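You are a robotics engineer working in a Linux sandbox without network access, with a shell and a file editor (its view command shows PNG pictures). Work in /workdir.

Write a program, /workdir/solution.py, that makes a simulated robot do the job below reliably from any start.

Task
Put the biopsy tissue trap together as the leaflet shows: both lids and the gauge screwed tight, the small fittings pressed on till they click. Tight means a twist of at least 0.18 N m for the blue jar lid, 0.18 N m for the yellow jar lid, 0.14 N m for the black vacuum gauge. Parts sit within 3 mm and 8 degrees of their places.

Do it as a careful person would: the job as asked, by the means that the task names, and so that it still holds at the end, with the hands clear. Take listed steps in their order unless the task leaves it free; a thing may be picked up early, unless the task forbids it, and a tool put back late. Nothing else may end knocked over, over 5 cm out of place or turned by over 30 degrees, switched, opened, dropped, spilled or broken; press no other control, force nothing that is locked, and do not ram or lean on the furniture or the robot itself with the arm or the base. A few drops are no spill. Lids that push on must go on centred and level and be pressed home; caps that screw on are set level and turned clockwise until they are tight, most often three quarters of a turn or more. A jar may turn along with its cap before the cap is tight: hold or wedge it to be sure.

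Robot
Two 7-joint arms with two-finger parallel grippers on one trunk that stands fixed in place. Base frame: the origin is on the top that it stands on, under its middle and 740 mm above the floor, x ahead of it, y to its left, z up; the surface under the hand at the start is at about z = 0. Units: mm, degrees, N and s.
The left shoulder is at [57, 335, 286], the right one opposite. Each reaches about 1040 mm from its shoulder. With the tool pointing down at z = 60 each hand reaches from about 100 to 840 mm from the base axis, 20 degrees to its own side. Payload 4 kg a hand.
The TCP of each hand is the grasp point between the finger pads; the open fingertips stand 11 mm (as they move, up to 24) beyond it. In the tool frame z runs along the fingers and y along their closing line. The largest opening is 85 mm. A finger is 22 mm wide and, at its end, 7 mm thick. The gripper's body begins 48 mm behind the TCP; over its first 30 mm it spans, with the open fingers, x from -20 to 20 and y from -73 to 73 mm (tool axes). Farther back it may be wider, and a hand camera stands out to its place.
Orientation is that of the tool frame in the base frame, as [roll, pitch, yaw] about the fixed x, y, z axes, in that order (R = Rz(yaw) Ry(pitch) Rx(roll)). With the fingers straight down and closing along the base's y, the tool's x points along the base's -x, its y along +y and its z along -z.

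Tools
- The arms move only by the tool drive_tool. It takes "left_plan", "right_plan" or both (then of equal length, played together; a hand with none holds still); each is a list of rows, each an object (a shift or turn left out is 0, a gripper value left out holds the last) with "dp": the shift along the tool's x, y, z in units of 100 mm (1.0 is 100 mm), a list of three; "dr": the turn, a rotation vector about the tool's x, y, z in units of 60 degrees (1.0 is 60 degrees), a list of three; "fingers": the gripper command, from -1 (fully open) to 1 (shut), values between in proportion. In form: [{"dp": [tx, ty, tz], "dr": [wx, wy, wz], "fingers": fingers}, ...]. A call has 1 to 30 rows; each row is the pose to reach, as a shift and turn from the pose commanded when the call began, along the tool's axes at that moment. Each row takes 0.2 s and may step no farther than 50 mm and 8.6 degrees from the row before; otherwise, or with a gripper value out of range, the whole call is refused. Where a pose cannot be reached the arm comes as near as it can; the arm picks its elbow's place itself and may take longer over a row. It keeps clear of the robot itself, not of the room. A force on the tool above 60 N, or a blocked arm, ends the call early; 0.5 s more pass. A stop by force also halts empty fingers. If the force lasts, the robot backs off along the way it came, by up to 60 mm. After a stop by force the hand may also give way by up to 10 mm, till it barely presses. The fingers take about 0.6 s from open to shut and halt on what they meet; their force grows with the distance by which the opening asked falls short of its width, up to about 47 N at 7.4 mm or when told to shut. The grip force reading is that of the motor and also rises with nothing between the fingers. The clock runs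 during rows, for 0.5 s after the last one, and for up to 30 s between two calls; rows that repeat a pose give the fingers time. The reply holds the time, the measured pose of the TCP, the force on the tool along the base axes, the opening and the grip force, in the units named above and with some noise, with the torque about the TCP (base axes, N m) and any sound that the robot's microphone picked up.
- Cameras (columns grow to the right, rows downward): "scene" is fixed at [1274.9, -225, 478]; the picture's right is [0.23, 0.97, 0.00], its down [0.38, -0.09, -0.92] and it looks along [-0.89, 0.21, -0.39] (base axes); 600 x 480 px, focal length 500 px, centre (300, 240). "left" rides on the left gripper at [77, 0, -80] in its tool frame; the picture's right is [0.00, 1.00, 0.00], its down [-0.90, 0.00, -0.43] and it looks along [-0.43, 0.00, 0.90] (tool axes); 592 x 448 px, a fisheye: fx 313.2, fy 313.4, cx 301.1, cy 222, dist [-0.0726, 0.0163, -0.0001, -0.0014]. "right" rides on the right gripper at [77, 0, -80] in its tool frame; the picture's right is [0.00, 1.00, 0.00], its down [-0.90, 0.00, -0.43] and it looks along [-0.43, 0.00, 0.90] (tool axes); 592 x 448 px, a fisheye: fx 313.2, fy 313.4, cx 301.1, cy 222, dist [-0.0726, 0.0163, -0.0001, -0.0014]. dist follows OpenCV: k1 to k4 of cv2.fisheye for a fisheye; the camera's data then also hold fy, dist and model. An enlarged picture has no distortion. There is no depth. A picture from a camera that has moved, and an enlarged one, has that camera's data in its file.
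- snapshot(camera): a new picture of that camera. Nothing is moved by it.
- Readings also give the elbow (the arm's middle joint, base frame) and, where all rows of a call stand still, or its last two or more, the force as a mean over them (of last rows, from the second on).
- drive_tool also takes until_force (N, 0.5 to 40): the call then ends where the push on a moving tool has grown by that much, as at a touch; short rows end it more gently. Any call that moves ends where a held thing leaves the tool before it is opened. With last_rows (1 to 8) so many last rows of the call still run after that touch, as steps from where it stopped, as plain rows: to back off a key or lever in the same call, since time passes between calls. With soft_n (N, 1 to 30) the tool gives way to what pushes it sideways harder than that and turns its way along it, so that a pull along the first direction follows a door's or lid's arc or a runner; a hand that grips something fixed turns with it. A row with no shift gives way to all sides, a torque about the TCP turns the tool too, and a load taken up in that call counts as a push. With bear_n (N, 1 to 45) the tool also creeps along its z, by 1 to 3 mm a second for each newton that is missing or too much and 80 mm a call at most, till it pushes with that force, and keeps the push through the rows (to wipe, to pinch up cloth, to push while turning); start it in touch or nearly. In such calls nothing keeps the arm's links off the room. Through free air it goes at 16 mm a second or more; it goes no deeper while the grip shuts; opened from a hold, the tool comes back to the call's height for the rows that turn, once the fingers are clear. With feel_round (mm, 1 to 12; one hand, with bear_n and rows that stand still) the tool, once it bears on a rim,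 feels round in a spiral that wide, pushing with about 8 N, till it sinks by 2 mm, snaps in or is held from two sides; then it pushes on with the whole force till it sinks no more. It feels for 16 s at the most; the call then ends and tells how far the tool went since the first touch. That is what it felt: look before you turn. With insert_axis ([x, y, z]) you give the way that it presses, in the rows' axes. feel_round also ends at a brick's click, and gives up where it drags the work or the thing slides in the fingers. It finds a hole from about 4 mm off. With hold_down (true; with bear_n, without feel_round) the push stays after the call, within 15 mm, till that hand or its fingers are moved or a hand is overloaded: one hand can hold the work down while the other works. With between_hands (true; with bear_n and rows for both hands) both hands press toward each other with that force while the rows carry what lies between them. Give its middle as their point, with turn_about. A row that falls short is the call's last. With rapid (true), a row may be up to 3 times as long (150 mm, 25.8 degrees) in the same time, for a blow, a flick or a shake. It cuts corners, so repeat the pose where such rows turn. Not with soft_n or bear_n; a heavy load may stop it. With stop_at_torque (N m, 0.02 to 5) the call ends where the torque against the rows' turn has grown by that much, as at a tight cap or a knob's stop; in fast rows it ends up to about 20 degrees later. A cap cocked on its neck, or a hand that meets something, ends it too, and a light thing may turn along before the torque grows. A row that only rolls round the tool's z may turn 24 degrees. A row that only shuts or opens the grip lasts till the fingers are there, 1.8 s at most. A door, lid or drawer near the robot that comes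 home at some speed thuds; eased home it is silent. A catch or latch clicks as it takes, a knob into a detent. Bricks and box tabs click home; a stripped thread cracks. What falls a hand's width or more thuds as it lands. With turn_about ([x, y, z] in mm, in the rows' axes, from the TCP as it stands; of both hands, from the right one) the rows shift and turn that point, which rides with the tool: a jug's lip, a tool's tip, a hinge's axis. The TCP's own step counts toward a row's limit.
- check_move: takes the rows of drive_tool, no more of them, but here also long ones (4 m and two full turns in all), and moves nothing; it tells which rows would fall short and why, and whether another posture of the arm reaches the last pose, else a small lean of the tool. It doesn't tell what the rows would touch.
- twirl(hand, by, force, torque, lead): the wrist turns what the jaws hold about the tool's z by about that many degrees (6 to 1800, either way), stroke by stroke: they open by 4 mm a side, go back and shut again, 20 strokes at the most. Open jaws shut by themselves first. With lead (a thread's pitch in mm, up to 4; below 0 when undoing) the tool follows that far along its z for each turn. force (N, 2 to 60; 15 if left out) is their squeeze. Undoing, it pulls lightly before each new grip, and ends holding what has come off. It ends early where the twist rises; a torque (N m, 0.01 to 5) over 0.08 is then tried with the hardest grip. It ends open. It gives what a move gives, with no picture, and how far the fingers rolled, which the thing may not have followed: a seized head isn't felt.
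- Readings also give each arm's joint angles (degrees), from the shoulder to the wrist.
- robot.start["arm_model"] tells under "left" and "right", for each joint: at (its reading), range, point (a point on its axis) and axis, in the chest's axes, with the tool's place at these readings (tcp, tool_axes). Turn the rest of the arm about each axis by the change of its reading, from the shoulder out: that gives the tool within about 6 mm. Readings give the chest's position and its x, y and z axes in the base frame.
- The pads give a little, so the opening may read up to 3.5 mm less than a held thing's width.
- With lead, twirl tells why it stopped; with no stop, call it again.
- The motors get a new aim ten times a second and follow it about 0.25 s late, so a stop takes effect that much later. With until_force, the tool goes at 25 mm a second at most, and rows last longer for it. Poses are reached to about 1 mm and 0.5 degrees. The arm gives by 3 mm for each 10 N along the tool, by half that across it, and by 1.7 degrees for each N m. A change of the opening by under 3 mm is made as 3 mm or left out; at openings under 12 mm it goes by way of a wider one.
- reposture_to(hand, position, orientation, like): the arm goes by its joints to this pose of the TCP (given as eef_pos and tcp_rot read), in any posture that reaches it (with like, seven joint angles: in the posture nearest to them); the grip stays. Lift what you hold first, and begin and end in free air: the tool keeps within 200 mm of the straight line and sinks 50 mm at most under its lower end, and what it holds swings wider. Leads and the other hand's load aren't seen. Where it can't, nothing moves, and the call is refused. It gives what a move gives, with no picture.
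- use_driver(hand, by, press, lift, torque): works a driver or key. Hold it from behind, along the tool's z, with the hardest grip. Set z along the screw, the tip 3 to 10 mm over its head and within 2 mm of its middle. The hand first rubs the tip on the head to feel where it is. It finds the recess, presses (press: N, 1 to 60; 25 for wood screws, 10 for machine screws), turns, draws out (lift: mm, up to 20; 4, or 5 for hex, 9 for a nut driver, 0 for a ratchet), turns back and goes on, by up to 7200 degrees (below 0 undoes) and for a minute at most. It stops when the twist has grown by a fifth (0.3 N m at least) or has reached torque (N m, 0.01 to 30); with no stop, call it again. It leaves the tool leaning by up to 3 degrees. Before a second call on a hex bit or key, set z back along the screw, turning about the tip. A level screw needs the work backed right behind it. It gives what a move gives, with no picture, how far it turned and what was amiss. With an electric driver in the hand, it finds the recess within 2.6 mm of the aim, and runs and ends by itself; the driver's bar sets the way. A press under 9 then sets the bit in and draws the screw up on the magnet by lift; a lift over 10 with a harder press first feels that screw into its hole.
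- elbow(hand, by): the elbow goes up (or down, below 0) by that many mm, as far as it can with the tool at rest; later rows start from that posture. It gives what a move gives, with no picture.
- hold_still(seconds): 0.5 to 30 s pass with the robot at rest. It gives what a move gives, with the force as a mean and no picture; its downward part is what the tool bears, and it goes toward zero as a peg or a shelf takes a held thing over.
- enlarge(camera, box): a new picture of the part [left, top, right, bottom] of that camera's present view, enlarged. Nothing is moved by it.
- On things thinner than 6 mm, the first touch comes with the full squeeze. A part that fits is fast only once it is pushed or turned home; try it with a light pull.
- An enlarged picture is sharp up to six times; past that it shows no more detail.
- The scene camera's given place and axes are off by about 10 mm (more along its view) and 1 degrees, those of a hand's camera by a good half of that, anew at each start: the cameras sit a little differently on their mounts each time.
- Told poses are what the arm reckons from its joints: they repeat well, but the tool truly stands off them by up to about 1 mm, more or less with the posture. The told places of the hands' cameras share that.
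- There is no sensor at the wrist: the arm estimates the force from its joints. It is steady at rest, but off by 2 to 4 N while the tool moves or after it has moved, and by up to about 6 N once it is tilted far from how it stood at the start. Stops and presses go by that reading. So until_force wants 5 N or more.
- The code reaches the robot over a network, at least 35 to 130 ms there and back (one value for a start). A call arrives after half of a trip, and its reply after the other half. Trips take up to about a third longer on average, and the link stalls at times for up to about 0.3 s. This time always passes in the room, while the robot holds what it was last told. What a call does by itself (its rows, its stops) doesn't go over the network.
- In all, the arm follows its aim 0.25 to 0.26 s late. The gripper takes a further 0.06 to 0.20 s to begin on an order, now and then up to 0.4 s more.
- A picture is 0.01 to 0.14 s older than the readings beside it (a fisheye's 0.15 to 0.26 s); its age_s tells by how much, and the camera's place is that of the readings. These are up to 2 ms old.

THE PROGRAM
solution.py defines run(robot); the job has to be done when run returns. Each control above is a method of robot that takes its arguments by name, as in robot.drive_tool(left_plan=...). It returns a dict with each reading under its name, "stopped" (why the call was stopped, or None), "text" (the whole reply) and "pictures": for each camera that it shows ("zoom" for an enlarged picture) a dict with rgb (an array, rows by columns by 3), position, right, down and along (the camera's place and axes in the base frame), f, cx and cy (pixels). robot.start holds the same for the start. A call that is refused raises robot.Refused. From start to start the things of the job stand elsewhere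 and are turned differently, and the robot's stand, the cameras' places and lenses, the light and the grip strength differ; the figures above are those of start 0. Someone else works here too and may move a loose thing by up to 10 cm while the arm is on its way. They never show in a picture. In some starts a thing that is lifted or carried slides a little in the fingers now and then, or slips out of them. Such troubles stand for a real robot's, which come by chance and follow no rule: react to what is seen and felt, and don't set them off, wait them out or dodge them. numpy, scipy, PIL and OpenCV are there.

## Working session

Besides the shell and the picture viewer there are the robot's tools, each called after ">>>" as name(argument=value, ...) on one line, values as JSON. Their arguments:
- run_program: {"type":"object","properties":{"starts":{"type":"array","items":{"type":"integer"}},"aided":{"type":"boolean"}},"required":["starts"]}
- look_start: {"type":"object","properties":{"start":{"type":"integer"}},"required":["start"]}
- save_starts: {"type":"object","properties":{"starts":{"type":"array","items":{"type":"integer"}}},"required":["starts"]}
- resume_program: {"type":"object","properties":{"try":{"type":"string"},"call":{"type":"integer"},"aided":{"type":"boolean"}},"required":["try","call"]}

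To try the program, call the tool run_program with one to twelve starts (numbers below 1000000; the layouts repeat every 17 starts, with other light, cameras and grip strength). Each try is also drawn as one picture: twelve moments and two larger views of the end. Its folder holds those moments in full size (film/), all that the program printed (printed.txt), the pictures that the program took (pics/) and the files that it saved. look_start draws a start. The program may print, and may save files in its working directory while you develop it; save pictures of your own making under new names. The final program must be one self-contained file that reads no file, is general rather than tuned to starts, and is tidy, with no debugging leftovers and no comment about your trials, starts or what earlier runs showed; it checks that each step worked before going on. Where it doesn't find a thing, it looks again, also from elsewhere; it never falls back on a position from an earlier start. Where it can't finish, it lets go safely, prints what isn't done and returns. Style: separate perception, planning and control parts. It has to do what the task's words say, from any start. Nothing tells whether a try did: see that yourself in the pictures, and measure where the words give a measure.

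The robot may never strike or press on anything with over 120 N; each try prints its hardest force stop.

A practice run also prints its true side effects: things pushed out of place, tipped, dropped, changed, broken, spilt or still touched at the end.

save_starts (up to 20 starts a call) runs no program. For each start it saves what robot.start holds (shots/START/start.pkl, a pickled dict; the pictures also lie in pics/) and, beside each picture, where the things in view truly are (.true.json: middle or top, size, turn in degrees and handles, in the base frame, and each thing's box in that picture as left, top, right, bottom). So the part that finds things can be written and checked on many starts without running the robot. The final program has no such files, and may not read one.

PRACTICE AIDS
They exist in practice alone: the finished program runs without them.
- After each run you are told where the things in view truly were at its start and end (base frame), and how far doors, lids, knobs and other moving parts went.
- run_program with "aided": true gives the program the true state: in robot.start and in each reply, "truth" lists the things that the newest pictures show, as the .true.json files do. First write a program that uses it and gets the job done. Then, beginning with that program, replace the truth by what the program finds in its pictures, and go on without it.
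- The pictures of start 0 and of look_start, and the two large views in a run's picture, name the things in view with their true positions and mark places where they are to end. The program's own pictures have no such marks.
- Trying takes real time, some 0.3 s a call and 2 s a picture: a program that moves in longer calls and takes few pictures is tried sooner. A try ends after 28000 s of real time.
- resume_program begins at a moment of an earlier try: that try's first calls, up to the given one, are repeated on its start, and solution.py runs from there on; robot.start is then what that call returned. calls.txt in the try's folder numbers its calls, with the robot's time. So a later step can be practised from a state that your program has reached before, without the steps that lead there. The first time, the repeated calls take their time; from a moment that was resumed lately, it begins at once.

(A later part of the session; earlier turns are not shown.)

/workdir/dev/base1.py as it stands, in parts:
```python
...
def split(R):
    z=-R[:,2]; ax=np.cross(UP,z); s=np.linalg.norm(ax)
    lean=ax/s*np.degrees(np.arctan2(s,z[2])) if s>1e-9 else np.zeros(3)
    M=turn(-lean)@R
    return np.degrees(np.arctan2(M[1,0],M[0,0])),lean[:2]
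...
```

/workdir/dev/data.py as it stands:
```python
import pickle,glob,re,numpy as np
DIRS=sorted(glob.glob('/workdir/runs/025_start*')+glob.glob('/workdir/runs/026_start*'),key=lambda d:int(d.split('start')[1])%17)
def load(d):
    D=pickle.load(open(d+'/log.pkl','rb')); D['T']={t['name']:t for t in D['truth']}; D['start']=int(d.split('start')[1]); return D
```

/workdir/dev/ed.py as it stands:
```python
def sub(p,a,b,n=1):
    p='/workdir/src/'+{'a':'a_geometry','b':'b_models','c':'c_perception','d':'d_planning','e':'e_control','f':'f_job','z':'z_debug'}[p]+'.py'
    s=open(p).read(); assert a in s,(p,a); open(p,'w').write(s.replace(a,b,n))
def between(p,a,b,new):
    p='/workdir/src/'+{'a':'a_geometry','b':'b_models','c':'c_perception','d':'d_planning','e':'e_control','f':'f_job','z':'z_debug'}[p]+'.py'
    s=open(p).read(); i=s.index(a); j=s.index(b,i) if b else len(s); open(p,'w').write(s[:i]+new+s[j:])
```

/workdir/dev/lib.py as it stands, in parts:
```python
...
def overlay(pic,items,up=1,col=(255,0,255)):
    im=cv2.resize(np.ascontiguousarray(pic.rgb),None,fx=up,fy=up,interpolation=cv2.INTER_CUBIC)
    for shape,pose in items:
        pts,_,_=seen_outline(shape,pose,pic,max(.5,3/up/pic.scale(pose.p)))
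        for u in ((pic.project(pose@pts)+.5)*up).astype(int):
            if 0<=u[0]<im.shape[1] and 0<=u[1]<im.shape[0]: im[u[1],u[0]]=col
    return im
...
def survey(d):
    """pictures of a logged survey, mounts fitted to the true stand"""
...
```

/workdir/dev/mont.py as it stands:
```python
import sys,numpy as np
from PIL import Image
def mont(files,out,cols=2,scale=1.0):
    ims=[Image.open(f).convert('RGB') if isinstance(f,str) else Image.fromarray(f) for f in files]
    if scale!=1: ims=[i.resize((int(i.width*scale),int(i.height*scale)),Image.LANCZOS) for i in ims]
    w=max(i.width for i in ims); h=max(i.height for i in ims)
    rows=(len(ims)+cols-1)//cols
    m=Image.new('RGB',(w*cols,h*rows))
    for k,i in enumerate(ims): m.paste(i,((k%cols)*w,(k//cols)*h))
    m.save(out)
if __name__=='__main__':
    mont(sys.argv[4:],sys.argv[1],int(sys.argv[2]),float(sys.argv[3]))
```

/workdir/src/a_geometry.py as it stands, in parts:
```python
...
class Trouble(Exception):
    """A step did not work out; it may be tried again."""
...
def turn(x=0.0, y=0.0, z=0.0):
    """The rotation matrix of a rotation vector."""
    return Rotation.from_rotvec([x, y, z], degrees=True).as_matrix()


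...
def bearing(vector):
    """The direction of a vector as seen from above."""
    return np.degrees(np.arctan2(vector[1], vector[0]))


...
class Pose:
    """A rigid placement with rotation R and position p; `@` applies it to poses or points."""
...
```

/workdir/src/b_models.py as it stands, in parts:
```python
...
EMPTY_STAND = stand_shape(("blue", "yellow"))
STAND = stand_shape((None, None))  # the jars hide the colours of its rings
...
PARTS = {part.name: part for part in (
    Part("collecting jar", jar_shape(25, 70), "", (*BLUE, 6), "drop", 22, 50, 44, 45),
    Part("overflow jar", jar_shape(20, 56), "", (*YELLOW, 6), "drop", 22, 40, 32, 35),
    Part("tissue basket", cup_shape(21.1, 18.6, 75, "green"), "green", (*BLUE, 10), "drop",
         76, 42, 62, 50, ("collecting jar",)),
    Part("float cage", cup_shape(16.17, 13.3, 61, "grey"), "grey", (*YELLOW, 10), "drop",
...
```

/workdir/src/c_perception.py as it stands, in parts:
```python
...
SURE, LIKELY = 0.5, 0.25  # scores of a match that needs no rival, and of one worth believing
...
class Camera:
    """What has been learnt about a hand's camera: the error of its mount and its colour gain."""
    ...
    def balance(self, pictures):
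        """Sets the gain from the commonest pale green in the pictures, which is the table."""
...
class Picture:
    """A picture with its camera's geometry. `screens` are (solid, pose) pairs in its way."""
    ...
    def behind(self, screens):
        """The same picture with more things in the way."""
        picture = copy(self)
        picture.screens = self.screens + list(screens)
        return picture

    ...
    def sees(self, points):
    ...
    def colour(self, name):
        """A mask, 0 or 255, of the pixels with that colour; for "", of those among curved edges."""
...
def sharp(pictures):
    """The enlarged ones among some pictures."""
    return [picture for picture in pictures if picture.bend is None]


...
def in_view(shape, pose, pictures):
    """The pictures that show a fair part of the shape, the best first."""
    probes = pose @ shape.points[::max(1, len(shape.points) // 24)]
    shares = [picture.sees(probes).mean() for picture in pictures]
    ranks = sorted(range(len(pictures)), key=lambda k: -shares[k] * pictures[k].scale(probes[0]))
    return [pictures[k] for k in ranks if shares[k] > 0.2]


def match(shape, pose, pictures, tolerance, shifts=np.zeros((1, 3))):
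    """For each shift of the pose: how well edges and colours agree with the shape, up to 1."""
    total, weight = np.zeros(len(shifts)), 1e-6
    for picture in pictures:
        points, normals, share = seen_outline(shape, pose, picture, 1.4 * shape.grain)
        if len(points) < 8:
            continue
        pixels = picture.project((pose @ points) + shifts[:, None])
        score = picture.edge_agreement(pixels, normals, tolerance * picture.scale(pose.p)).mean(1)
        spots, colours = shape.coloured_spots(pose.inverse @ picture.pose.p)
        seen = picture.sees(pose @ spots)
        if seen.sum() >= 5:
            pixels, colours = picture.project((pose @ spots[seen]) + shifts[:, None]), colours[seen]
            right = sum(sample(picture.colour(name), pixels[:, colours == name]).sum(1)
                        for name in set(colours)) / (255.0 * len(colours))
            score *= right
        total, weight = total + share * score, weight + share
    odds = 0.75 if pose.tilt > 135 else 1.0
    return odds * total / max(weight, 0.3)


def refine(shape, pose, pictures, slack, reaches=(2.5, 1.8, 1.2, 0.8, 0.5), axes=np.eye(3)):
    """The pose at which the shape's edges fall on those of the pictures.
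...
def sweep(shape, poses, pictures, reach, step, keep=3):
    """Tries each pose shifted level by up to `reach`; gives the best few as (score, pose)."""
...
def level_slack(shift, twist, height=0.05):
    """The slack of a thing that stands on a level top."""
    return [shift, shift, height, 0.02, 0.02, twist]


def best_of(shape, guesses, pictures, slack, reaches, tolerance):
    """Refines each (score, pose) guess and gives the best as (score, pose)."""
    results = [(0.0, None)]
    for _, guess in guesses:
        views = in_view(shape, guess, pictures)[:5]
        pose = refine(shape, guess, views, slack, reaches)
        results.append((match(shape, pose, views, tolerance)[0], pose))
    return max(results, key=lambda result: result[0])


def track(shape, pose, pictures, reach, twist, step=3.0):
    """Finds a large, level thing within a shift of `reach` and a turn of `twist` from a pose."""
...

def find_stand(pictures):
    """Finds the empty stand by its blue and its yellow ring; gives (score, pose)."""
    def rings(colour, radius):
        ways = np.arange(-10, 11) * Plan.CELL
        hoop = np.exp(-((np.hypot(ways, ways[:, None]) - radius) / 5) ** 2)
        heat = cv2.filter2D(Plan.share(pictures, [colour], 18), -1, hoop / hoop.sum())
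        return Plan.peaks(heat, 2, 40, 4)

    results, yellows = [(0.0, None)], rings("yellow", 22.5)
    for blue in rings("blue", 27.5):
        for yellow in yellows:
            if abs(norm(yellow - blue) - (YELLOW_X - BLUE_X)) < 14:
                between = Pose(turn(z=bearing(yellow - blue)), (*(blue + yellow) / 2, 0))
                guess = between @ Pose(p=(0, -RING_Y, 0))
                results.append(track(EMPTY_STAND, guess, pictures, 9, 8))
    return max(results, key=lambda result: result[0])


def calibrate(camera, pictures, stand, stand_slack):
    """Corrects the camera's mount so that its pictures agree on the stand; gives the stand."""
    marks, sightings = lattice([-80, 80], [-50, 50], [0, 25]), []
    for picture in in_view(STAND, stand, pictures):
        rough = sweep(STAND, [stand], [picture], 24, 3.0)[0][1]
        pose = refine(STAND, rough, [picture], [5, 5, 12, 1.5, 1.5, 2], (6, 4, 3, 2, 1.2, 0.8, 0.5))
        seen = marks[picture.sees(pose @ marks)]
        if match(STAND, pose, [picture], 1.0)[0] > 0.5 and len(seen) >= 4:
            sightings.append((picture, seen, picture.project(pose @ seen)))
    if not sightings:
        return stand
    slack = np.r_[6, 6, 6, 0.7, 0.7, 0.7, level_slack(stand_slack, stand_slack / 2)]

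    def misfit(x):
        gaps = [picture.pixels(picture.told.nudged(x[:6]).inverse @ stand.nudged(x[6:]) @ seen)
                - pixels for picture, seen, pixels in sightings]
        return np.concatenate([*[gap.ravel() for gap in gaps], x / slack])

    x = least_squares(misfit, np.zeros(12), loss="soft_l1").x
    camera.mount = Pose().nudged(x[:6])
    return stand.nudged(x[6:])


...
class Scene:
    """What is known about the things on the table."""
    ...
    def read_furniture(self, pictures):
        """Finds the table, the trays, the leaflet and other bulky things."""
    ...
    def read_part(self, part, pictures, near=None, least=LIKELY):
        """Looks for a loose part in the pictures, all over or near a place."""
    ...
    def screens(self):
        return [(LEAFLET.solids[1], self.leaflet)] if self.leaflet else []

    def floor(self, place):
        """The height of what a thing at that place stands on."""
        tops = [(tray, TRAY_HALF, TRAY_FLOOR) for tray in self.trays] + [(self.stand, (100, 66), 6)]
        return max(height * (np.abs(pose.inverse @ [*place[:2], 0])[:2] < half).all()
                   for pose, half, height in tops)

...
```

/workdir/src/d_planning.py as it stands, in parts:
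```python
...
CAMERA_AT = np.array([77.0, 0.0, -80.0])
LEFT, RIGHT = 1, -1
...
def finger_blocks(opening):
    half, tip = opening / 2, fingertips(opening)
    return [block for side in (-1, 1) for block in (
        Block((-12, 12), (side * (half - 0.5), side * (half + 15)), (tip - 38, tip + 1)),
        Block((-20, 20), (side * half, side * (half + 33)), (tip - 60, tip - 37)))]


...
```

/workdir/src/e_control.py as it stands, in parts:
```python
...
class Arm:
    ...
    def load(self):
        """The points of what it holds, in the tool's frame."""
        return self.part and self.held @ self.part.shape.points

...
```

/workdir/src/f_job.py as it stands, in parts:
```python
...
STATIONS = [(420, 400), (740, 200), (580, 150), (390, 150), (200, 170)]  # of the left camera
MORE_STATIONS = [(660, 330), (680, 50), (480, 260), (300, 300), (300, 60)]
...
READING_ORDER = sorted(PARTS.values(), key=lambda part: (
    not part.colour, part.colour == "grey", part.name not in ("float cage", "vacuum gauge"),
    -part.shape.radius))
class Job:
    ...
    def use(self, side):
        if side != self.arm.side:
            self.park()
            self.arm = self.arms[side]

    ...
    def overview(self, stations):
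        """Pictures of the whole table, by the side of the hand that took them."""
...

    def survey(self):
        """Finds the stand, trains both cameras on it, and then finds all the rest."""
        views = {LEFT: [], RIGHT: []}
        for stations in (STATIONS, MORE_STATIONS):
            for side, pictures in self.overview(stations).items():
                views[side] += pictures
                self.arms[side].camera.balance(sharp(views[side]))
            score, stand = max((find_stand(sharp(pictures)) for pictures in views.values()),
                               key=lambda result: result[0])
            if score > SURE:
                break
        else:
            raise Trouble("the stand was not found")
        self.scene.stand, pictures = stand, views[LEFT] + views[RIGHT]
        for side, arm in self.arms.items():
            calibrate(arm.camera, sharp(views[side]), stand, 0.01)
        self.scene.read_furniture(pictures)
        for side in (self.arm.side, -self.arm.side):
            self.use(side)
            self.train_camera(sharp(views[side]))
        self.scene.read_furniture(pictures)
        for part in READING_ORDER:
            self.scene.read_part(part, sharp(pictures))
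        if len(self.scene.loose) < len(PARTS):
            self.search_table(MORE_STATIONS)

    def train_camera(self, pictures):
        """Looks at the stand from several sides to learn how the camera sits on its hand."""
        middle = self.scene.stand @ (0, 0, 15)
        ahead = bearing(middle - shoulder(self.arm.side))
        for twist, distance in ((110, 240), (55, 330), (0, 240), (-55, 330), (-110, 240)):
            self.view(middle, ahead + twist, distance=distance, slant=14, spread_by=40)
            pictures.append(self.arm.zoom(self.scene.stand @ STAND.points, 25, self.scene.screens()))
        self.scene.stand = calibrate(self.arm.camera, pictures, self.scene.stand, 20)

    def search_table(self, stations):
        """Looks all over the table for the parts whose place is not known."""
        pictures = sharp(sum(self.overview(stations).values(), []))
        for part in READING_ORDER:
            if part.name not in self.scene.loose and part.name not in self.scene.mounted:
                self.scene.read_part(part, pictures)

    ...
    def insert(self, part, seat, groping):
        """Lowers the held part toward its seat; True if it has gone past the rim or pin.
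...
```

```bash
cd /workdir && for s in 45 37 36; do echo == $s; grep -E "MOVED|hold |REL" runs/034_start$s/log.txt | cut -c1-150; done; sed -n '/^\[268 /,/^\[278 /p' runs/034_start36/log.txt | cut -c1-220
```

```text
== 45
[254 434] REL blue lid start rel -71 left -180 jar -101 lid z [74.0, 105.0] tilt 0
[274 484] REL blue lid down rel 128 left 19 jar -119 lid z [68.0, 99.0] tilt 0
[288 523] hold -1 yaw 130 [319.  -78.9  55.1]
[312 573] REL blue lid end rel 110 left 1 jar -123 lid z [68.0, 99.0] tilt 0
[346 637] REL yellow lid start rel -97 left -180 jar -142 lid z [60.0, 91.0] tilt 0
[366 688] REL yellow lid down rel 98 left 15 jar -157 lid z [54.0, 85.0] tilt 0
[381 725] hold 1 yaw -95 [347.6  25.1  42.8]
[403 765] REL yellow lid end rel 82 left -1 jar -167 lid z [54.0, 86.0] tilt 1
[418 808] MOVED trap leaflet [-18. -20.   0.]
[421 811] MOVED trap leaflet [-3. -3.  0.]
[433 835] MOVED trap leaflet [-2. -3.  0.]
[445 860] MOVED trap leaflet [-2. -1.  0.]
[449 869] MOVED trap leaflet [1. 0. 0.]
[631 1170] MOVED trap stand [1. 0. 0.]
[652 1207] MOVED trap stand [ 0. -1.  0.]
== 37
[235 389] REL blue lid start rel -81 left -180 jar 75 lid z [74.0, 105.0] tilt 0
[257 446] REL blue lid down rel 116 left 17 jar 59 lid z [68.0, 99.0] tilt 0
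[274 483] hold 1 yaw -85 [536.5  81.2  42.1]
[296 522] REL blue lid end rel 100 left 1 jar 50 lid z [68.0, 100.0] tilt 1
[329 580] REL yellow lid start rel 68 left -180 jar 143 lid z [60.0, 91.0] tilt 0
[350 634] REL yellow lid down rel -95 left 17 jar 125 lid z [54.0, 85.0] tilt 0
[366 668] hold -1 yaw 75 [480.4 -13.9  42.8]
[373 685] MOVED trap stand [1. 0. 0.]
[388 707] REL yellow lid end rel -111 left 1 jar 119 lid z [54.0, 86.0] tilt 1
[390 712] MOVED trap leaflet [-4. -5.  0.]
[776 1332] MOVED trap fittings tray [-9.  1.  0.]
[808 1378] MOVED trap stand [0. 1. 0.]
[818 1392] MOVED trap stand [ 0. -1.  0.]
[830 1409] MOVED trap stand [0. 1. 0.]
[878 1509] MOVED trap leaflet [-15. -18.   0.]
[880 1512] MOVED trap leaflet [-19. -25.   0.]
[882 1514] MOVED trap leaflet [-12.  -9.   0.]
[888 1529] MOVED trap leaflet [-2. -2.  0.]
[889 1531] MOVED trap leaflet [-2. -2.  0.]
[890 1532] MOVED trap leaflet [-1.  0.  0.]
[896 1539] MOVED trap leaflet [-7. -4.  0.]
== 36
[241 391] REL blue lid start rel 13 left -180 jar -9 lid z [74.0, 105.0] tilt 0
[262 446] REL blue lid down rel -148 left 19 jar -28 lid z [68.0, 99.0] tilt 0
[278 488] REL blue lid start rel -148 left 19 jar -28 lid z [68.0, 99.0] tilt 0
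[297 536] REL blue lid down rel -151 left 16 jar 155 lid z [68.0, 99.0] tilt 0
[313 578] REL blue lid start rel -151 left 16 jar 155 lid z [68.0, 99.0] tilt 0
[332 627] REL blue lid down rel -152 left 15 jar -25 lid z [68.0, 99.0] tilt 0
[348 668] REL blue lid start rel -152 left 15 jar -25 lid z [68.0, 99.0] tilt 0
[367 716] REL blue lid down rel -152 left 15 jar 154 lid z [68.0, 99.0] tilt 0
[383 760] REL blue lid start rel -152 left 15 jar 154 lid z [68.0, 99.0] tilt 0
[402 808] REL blue lid down rel -153 left 14 jar -25 lid z [68.0, 99.0] tilt 0
[418 850] REL blue lid start rel -153 left 14 jar -25 lid z [68.0, 99.0] tilt 0
[437 898] REL blue lid down rel -155 left 12 jar 156 lid z [68.0, 99.0] tilt 0
[453 941] REL blue lid start rel -155 left 12 jar 156 lid z [68.0, 99.0] tilt 0
[472 990] REL blue lid down rel -156 left 11 jar -24 lid z [68.0, 99.0] tilt 0
[268 459]     l 12  [358.7 400.9 377.1] F [-0.2  2.2 -1.5] Mz -0.1 op 68.8 J [ 37 103   6  77   6] E 698
[269 468]     reposture_to left [-12.    7.2   3.9 120.6 110.1 -75.9 -54.2] [110.9, 346.0, 703.0] 
[270 469]     l 4  [421.7 138.6 260.3] F [1.6 4.5 1.8] Mz -0.37 op 76.8 J [  0 131 102 -68 -29] E 673
[271 470]     l 6  [422.7 137.1 188.9] F [2.7 4.4 1.6] Mz -0.53 op 76.8 J [ -1 134  96 -65 -12] E 629 the left wrist leant on something, up to 21 N stops so far: 1, the hardest at 60 N stopped in row 4 (left hand): the f
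[272 472]     l 2  [422.9 137.3 188.4] F [2.7 4.4 1.6] Mz -0.53 op 76.8 J [ -1 134  96 -65 -12] E 629 the left wrist leant on something, up to 10 N stops so far: 1, the hardest at 60 N
[273 474]     l 10  [424.  138.6 379.1] F [1.8 5.1 0.7] Mz -0.46 op 76.8 J [ -1 120 111 -75 -55] E 702 the left wrist leant on something, up to 5 N stops so far: 1, the hardest at 60 N
[274 484]     reposture_to left [-14.8  -8.1   0.9 101.7  -2.4  76.9  15.9] [1.1, 319.9, 701.9] 
[274 484] TROUBLE the left hand was stopped on its way: stopped in row 4 (left hand): the force on the tool passed its limit at 60 N (the readings are from after the stop); the commanded pose is now the measured one
[275 488]     l 20  [376.7  86.5 187.9] F [0.3 1.4 0.9] Mz 0.01 op 76.8 J [-21 105   9  55 -46] E 677 stops so far: 1, the hardest at 60 N
[277 488] check_stand True 0.82 [435.8  34.7  -0.4] yaw -55.0 moved [-0.1 -0.3  0.2]
[277 488] mounted blue lid 0.81 [-0.4  0.7  0.9] err [-0.3  0.1 -0.2] tilt 0.2/0
[278 488] REL blue lid start rel -148 left 19 jar -28 lid z [68.0, 99.0] tilt 0
```

View /workdir/runs/034_start34/film.png

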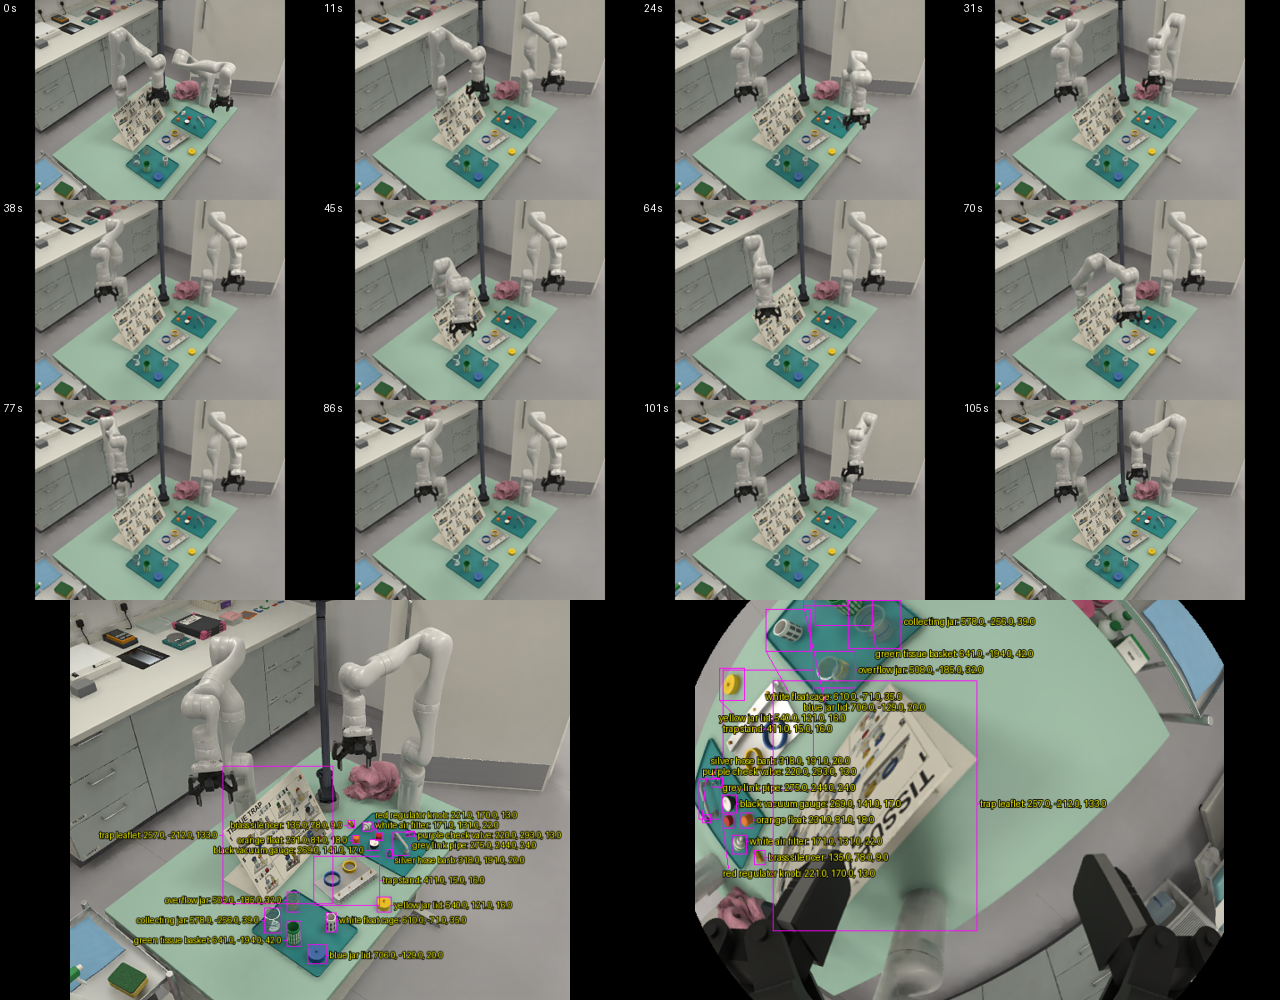

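```bash
cd /workdir && cat >> dev/lib.py <<'EOF'
def unflat(x):
    if isinstance(x, tuple) and len(x) == 3 and isinstance(x[0], str) and x[0] == "Pose": return Pose(x[1], x[2])
    if isinstance(x, dict): return {k: unflat(v) for k, v in x.items()}
    if isinstance(x, list): return [unflat(v) for v in x]
    return x
def state(run,k):
    d=unflat(pickle.load(open(f'/workdir/runs/{run}/state_{k:02d}.pkl','rb'))); sc=Scene(); vars(sc).update(d['scene']); return sc,d
EOF
python3 - <<'EOF'
exec(open('/workdir/dev/lib.py').read())
for r in ('034_start36','034_start45','034_start37','029_start2','029_start28','029_start20'):
    sc,d=state(r,5); L=sc.leaflet
    print(r,L and (L.p,bearing(L.R[:,0])),sc.heap.sum(),len(sc.trays))
EOF
sed -n '/^\[412 /,/^\[423 /p' runs/034_start45/log.txt | cut -c1-250; echo;  sed -n '/^\[872 /,/^\[883 /p' runs/034_start37/log.txt | cut -c1-250; grep -n "leant" runs/034_start{45,37}/log.txt | cut -c1-250
```

```text
034_start36 None 2995 2
034_start45 None 1445 2
034_start37 None 2349 2
029_start2 None 2875 2
029_start28 (array([ 199.49, -214.43,    0.  ]), np.float64(133.11699988864413)) 729 2
029_start20 (array([ 250.84, -185.96,    0.  ]), np.float64(133.81956314560375)) 1362 2
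[412 794]     l 9  [190.5  31.4 141.4] F [-1.6  1.9  1.4] Mz 0.04 op 31.3 J [-57 121  32  47   5] E 662
[413 796]     elbow left [ 51.9  17.8 -17.8 122.2   8.3  41.1  29.9] [143.1, 233.9, 686.9] 
[414 799]     l 11  [148.7  52.3 118.2] F [-3.2 -1.1  2.1] Mz 0.06 op 31.3 J [-30 129  16  35  68] E 683
[415 799] check_part check valve True 0.62 moved [3.9 1.8 0. ] err [-0.7 -0.8 -0. ] tilt 90.0/90
[416 799] take check valve left yaw -65 lean 44 op 31 then 0
[417 804]     l 17  [128.   29.   99.6] F [-0.9  0.5  1.3] Mz -0.08 op 31.3 J [-16 107   5  61  27] E 627
[418 808] MOVED trap leaflet [-18. -20.   0.]
[418 808]     l 16  [107.5  10.7  57.5] F [-1.5  0.7  4.8] Mz -0.07 op 31.3 J [-3 89 -5 80 -8] E 532
[419 808] check_part check valve True 0.76 moved [0.3 1.6 0.2] err [-0.5  0.7  0.2] tilt 90.0/90
[420 809]     l 2  [106.9  13.   57.3] F [-2.1  0.8  2.2] Mz -0.3 op 31.3 J [-3 89 -5 80 -8] E 530
[421 811] MOVED trap leaflet [-3. -3.  0.]
[421 811]     l 7 {'until_force': 10} [105.9  17.3  44.2] F [-1.2 -0.5  0.8] Mz -0.24 op 31.3 J [-3 90 -5 78 -8] E 526 stopped in row 5 (left hand): the force on the tool changed by as much as was asked; the commanded pose now li
[421 811] TROUBLE the fingers met something on their way to the check valve
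[422 813]     l 8  [111.6   1.8 198.2] F [-2.1 -0.5  0.5] Mz -0.39 op 31.3 J [ -4  82  -5  99 -10] E 598
[423 817]     l 15  [132.4  21.6 171.3] F [-1.7 -0.3  1. ] Mz -0.11 op 31.3 J [-16 101   3  74  32] E 652

[872 1495]     l 2  [226.1 194.7  30.7] F [-0.3  1.3  0.1] Mz 0.28 op 38.0 J [ 11 140 -63  46  17] E 561
[872 1495] centre 1 [0.1, -0.28, 0.34] rot [ 0.1 -0.2 -0.1]
[873 1496]     l 2  [226.2 194.9  30.6] F [ 1.2  1.8 -0.6] Mz 0.08 op 17.7 J [ 11 140 -62  46  16] E 561
[874 1498]     l 4  [226.4 195.2  55.6] F [1.5 1.6 0.7] Mz 0.03 op 17.7 J [ 13 140 -58  49  11] E 588
[875 1501]     l 11  [266.6 130.9  55. ] F [ 1.   0.4 -0.4] Mz 0.18 op 17.7 J [  1 129 -53  48  28] E 589
[876 1504]     l 11  [301.5  39.7  66.8] F [1.2 2.3 0. ] Mz 0.13 op 17.7 J [-11 111 -41  52  49] E 573
[877 1506]     l 9  [316.7 -39.6  89.9] F [0.8 1.1 0.1] Mz 0.14 op 17.7 J [-22  95 -30  59  69] E 546
[878 1509] MOVED trap leaflet [-15. -18.   0.]
[878 1509]     l 11  [ 318.2 -145.1   54.9] F [3.4 0.5 1.7] Mz -0.06 op 17.7 J [-33  71 -17  66 103] E 443
[879 1510]     elbow left [ 33.   63.7  -9.6  71.9 -38.   73.2 116.3] [379.1, 128.9, 473.2] 
[880 1512] MOVED trap leaflet [-19. -25.   0.]
[880 1512]     l 7  [ 313.9 -188.3   55.1] F [ 1.9 -0.3  0.4] Mz -0.17 op 17.7 J [-14  60 -33  78 128] E 436
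[881 1512] held silencer 0.81 foot [-7.6 -0.2 27.9] moved [ 0.4 -0.2 -2.6] rot [ 0.6 -5.7 -0. ] err [0.9 0.2 1.8] tilt 5.8/6
[882 1514] MOVED trap leaflet [-12.  -9.   0.]
[882 1514]     l 4  [ 313.8 -188.2   26.6] F [1.4 0.4 0. ] Mz 0.04 op 17.7 J [-16  55 -34  82 130] E 386
[883 1516]     l 4 {'until_force': 6} [ 314.2 -188.3   23.6] F [2.5 2.  1.1] Mz 0.2 op 17.7 J [-16  54 -34  82 131] E 383 stopped in row 4 (left hand): the force on the tool changed by as much as was asked; the commanded pose now li
runs/034_start37/log.txt:397:[377 691]     l 15 {'stop_at_torque': 0.4} [485.6  10.5  82.2] F [1.7 2.4 0.3] Mz -0.07 op 45.5 J [  8 101 -48  40 -72] E 605 the right wrist leant on something, up to 5 N stopped in row 3 (left hand): the torque grew by 
runs/034_start37/log.txt:401:[381 696]     l 15 {'stop_at_torque': 0.4} [485.6   9.8  82.3] F [-0.2  2.4  0.4] Mz -0.01 op 45.5 J [  9 101 -48  40 -74] E 607 the right wrist leant on something, up to 5 N stopped in row 3 (left hand): the torque grew 
```

```bash
cd /workdir && ls runs/034_start34/pics | head -12; cat runs/034_start34/pics/$(ls runs/034_start34/pics | sed -n 7p); echo; cat >> dev/lib.py <<'EOF'
def replay(run,count=10):
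    """the first `count` panoramas of a run, by side"""
    import os
    files=sorted(glob.glob(f'/workdir/runs/{run}/pics/*.json'),key=lambda f:int(os.path.basename(f).split('_')[0]))
    files=[f for f in files if not os.path.basename(f).startswith('000') and 'true' not in f]
    cams={LEFT:Camera(),RIGHT:Camera()}; views={LEFT:[],RIGHT:[]}; pend=[]; n=0
    def rd(f):
        d=json.load(open(f)); d['rgb']=cv2.imread(f[:-4]+'png')[...,::-1].copy(); return d
    for f in files:
        if 'zoom' in f: pend.append(f); continue
        if 'scene' in f or len(pend)<2: pend=[]; continue
        side=LEFT if 'left' in os.path.basename(f) else RIGHT; d=rd(f); told=Picture(d,Camera()).told
        tool=told@Pose(np.transpose([[0,1,0],[-.903,0,-.43],[-.43,0,.903]]),CAMERA_AT).inverse
        own=[(b,tool) for b in finger_blocks(85)]
        views[side]+=[Picture(x,cams[side],own) for x in [d]+[rd(g) for g in pend[-2:]]]; pend=[]; n+=1
        if n==count: break
    for s in cams: cams[s].balance(sharp(views[s]))
    return views,cams
EOF
python3 - <<'EOF'
exec(open('/workdir/dev/lib.py').read())
V,C=replay('034_start34'); S=Pose(turn(z=124),[411,15,0])
for s in V:
    P=sharp(V[s]); sc,p=find_stand(P); print(s,C[s].gain,len(P),sc,p and (p.p,bearing(p.R[:,0])),'true',track(EMPTY_STAND,S,P,9,4)[0])
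    Q=in_view(EMPTY_STAND,S,P)
    print([round(float(match(EMPTY_STAND,refine(EMPTY_STAND,S,[q],level_slack(8,3),(6,4,3,2,1)),[q],1)[0]),2) for q in Q])
q=in_view(EMPTY_STAND,S,sharp(V[LEFT]))[:2]
rows=[np.hstack([overlay(p,[(EMPTY_STAND,S)]),np.dstack([p.colour('yellow'),p.colour('table')//3,p.colour('blue')])]) for p in q]
cv2.imwrite('/tmp/v.png',cv2.resize(np.vstack(rows),None,fx=.7,fy=.7)[...,::-1])
EOF
```

```text
000_left.json
000_left.png
000_right.json
000_right.png
000_scene.json
000_scene.png
008_zoom.json
008_zoom.png
009_zoom.json
009_zoom.png
010_left.json
010_left.png
{"position": [419.0, 400.3, 470.7], "right": [-0.0005, -1.0, -0.0049], "down": [-0.9651, -0.0009, 0.2617], "along": [-0.2617, 0.0049, -0.9651], "f": 474.1, "cx": 593.5, "cy": 504.4, "age_s": 0.195}
1 [1.05 1.1  1.14] 10 0.41978327241565827 (array([408.45,  13.94,   0.  ]), np.float64(124.745287913285)) true 0.4369547184925674
[0.57, 0.18, 0.48, 0.51]
-1 [1.01 1.08 1.14] 10 0.25731593430342786 (array([424.54,  15.27,   0.  ]), np.float64(122.60041041623268)) true 0.24659697116614926
[0.05, 0.29, 0.03, 0.01]
```

View /tmp/v.png

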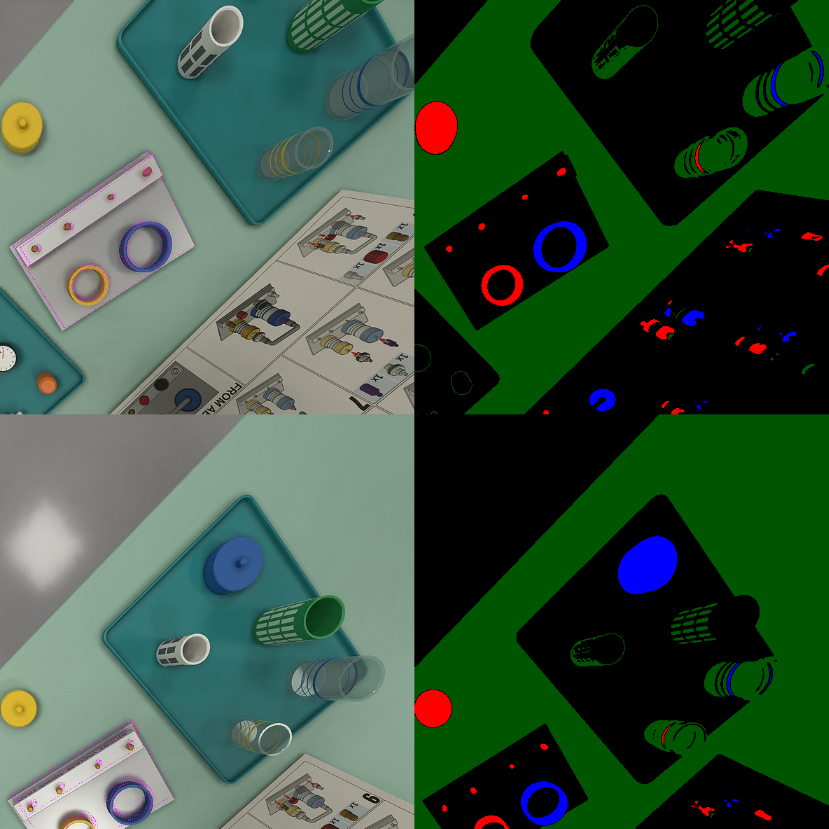

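```bash
cd /workdir && cat > /tmp/e6.py <<'EOF'
import sys; sys.path.insert(0,'/workdir/dev')
from ed import *
sub('c','''def find_stand(pictures):''','''def sighting(picture, stand):
    """The stand as one picture shows it through a camera that may sit askew; (score, pose)."""
    rough = sweep(STAND, [stand], [picture], 24, 3.0)[0][1]
    pose = refine(STAND, rough, [picture], [5, 5, 12, 1.5, 1.5, 2], (6, 4, 3, 2, 1.2, 0.8, 0.5))
    return match(STAND, pose, [picture], 1.0)[0], pose


def find_stand(pictures):''')
sub('c','''    return max(results, key=lambda result: result[0])


def calibrate''','''    stand = max(results, key=lambda result: result[0])[1]
    views = in_view(STAND, stand, pictures) if stand else []
    return max([sighting(picture, stand)[0] for picture in views], default=0.0), stand


def calibrate''')
sub('c','''        rough = sweep(STAND, [stand], [picture], 24, 3.0)[0][1]
        pose = refine(STAND, rough, [picture], [5, 5, 12, 1.5, 1.5, 2], (6, 4, 3, 2, 1.2, 0.8, 0.5))
        seen = marks[picture.sees(pose @ marks)]
        if match(STAND, pose, [picture], 1.0)[0] > 0.5 and len(seen) >= 4:
''','''        score, pose = sighting(picture, stand)
        seen = marks[picture.sees(pose @ marks)]
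        if score > SURE and len(seen) >= 4:
''')
sub('c','''        for picture in pictures:
            picture.screens += self.screens()
        covered''','''        pictures = self.screened(pictures)
        covered''')
sub('c','''    def floor(self, place):''','''    def screened(self, pictures):
        return [picture.behind(self.screens()) for picture in pictures]

    def floor(self, place):''')
between('f',"    def survey(self):","    def train_camera",'''    def survey(self):
        """Finds the stand and the leaflet, trains both cameras, and then finds all the rest."""
        scene, views = self.scene, {LEFT: [], RIGHT: []}
        for stations in (STATIONS, MORE_STATIONS):
            for side, pictures in self.overview(stations).items():
                views[side] += pictures
                self.arms[side].camera.balance(sharp(views[side]))
            score, stand = max((find_stand(sharp(pictures)) for pictures in views.values()),
                               key=lambda result: result[0])
            if score > SURE:
                scene.stand = stand
                for side, arm in self.arms.items():
                    calibrate(arm.camera, sharp(views[side]), stand, 0.01)
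                scene.read_furniture(views[LEFT] + views[RIGHT])
            if scene.leaflet:
                break
        if scene.stand is None:
            raise Trouble("the stand was not found")
        for side in (self.arm.side, -self.arm.side):
            self.use(side)
            self.train_camera(scene.screened(sharp(views[side])))
        scene.read_furniture(views[LEFT] + views[RIGHT])
        for part in READING_ORDER:
            scene.read_part(part, scene.screened(sharp(views[LEFT] + views[RIGHT])))
        if len(scene.loose) < len(PARTS):
            self.search_table(MORE_STATIONS)

''')
EOF
python3 /tmp/e6.py; cat > /tmp/t7.py <<'EOF'
exec(open('/workdir/dev/lib.py').read())
for r in sys.argv[1:]:
    t0=time.time(); V,C=replay(r); res=[find_stand(sharp(V[s])) for s in V]; sc=Scene(); sc.stand=max(res,key=lambda x:x[0])[1]
    for s in V: calibrate(C[s],sharp(V[s]),sc.stand,.01)
    P=V[LEFT]+V[RIGHT]
    old=find_leaflet; out=[]
    def find_leaflet(*a): out.append(old(*a)); return out[-1]
    sc.read_furniture(P); find_leaflet=old; L=out[0][1]
    print(r,'stand',[round(float(x[0]),2) for x in res],sc.stand.p[:2].round(),f'leaflet {out[0][0]:.2f}',L and (L.p[:2].round(),round(bearing(L.R[:,0]))),'heap',sc.heap.sum(),'trays',len(sc.trays),f'{time.time()-t0:.0f}s',flush=True)
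EOF
ls -d runs/0[23]* | tr '\n' ' '; (python3 /tmp/t7.py 034_start34 034_start36 034_start37 034_start45 > /tmp/a.txt & python3 /tmp/t7.py 029_start0 029_start2 029_start20 029_start28 > /tmp/b.txt; wait); cat /tmp/a.txt /tmp/b.txt
```

```text
runs/020_start0 runs/021_start0 runs/022_start0 runs/023_start0 runs/024_start0 runs/025_start0 runs/025_start2 runs/025_start28 runs/026_start18 runs/026_start20 runs/026_start21 runs/026_start22 runs/026_start23 runs/026_start24 runs/026_start25 runs/026_start26 runs/026_start27 runs/026_start29 runs/026_start30 runs/026_start31 runs/027_start0 runs/027_start28 runs/028_start0 runs/028_start2 runs/028_start20 runs/028_start26 runs/029_start0 runs/029_start2 runs/029_start20 runs/029_start28 runs/030_start2 runs/031_start2 runs/032_start2 runs/033_start2 runs/034_start34 runs/034_start36 runs/034_start37 runs/034_start45 034_start34 stand [0.92, 0.88] [408.  14.] leaflet 0.72 (array([ 253., -212.]), 139) heap 1326 trays 2 17s
034_start36 stand [0.87, 0.86] [426.  31.] leaflet 0.78 (array([277., 237.]), 45) heap 2405 trays 2 16s
034_start37 stand [0.92, 0.88] [490.  45.] leaflet 0.77 (array([ 252., -195.]), 134) heap 1358 trays 2 16s
034_start45 stand [0.89, 0.91] [346. -47.] leaflet 0.61 (array([ 195., -224.]), 134) heap 868 trays 2 16s
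029_start0 stand [0.93, 0.91] [413.   9.] leaflet 0.64 (array([ 263., -221.]), 140) heap 1365 trays 2 16s
029_start2 stand [0.89, 0.87] [432.  42.] leaflet 0.80 (array([283., 249.]), 45) heap 2341 trays 2 16s
029_start20 stand [0.91, 0.87] [480.  51.] leaflet 0.74 (array([ 243., -184.]), 134) heap 1304 trays 2 15s
029_start28 stand [0.89, 0.92] [356. -45.] leaflet 0.70 (array([ 201., -219.]), 133) heap 759 trays 2 16s
```

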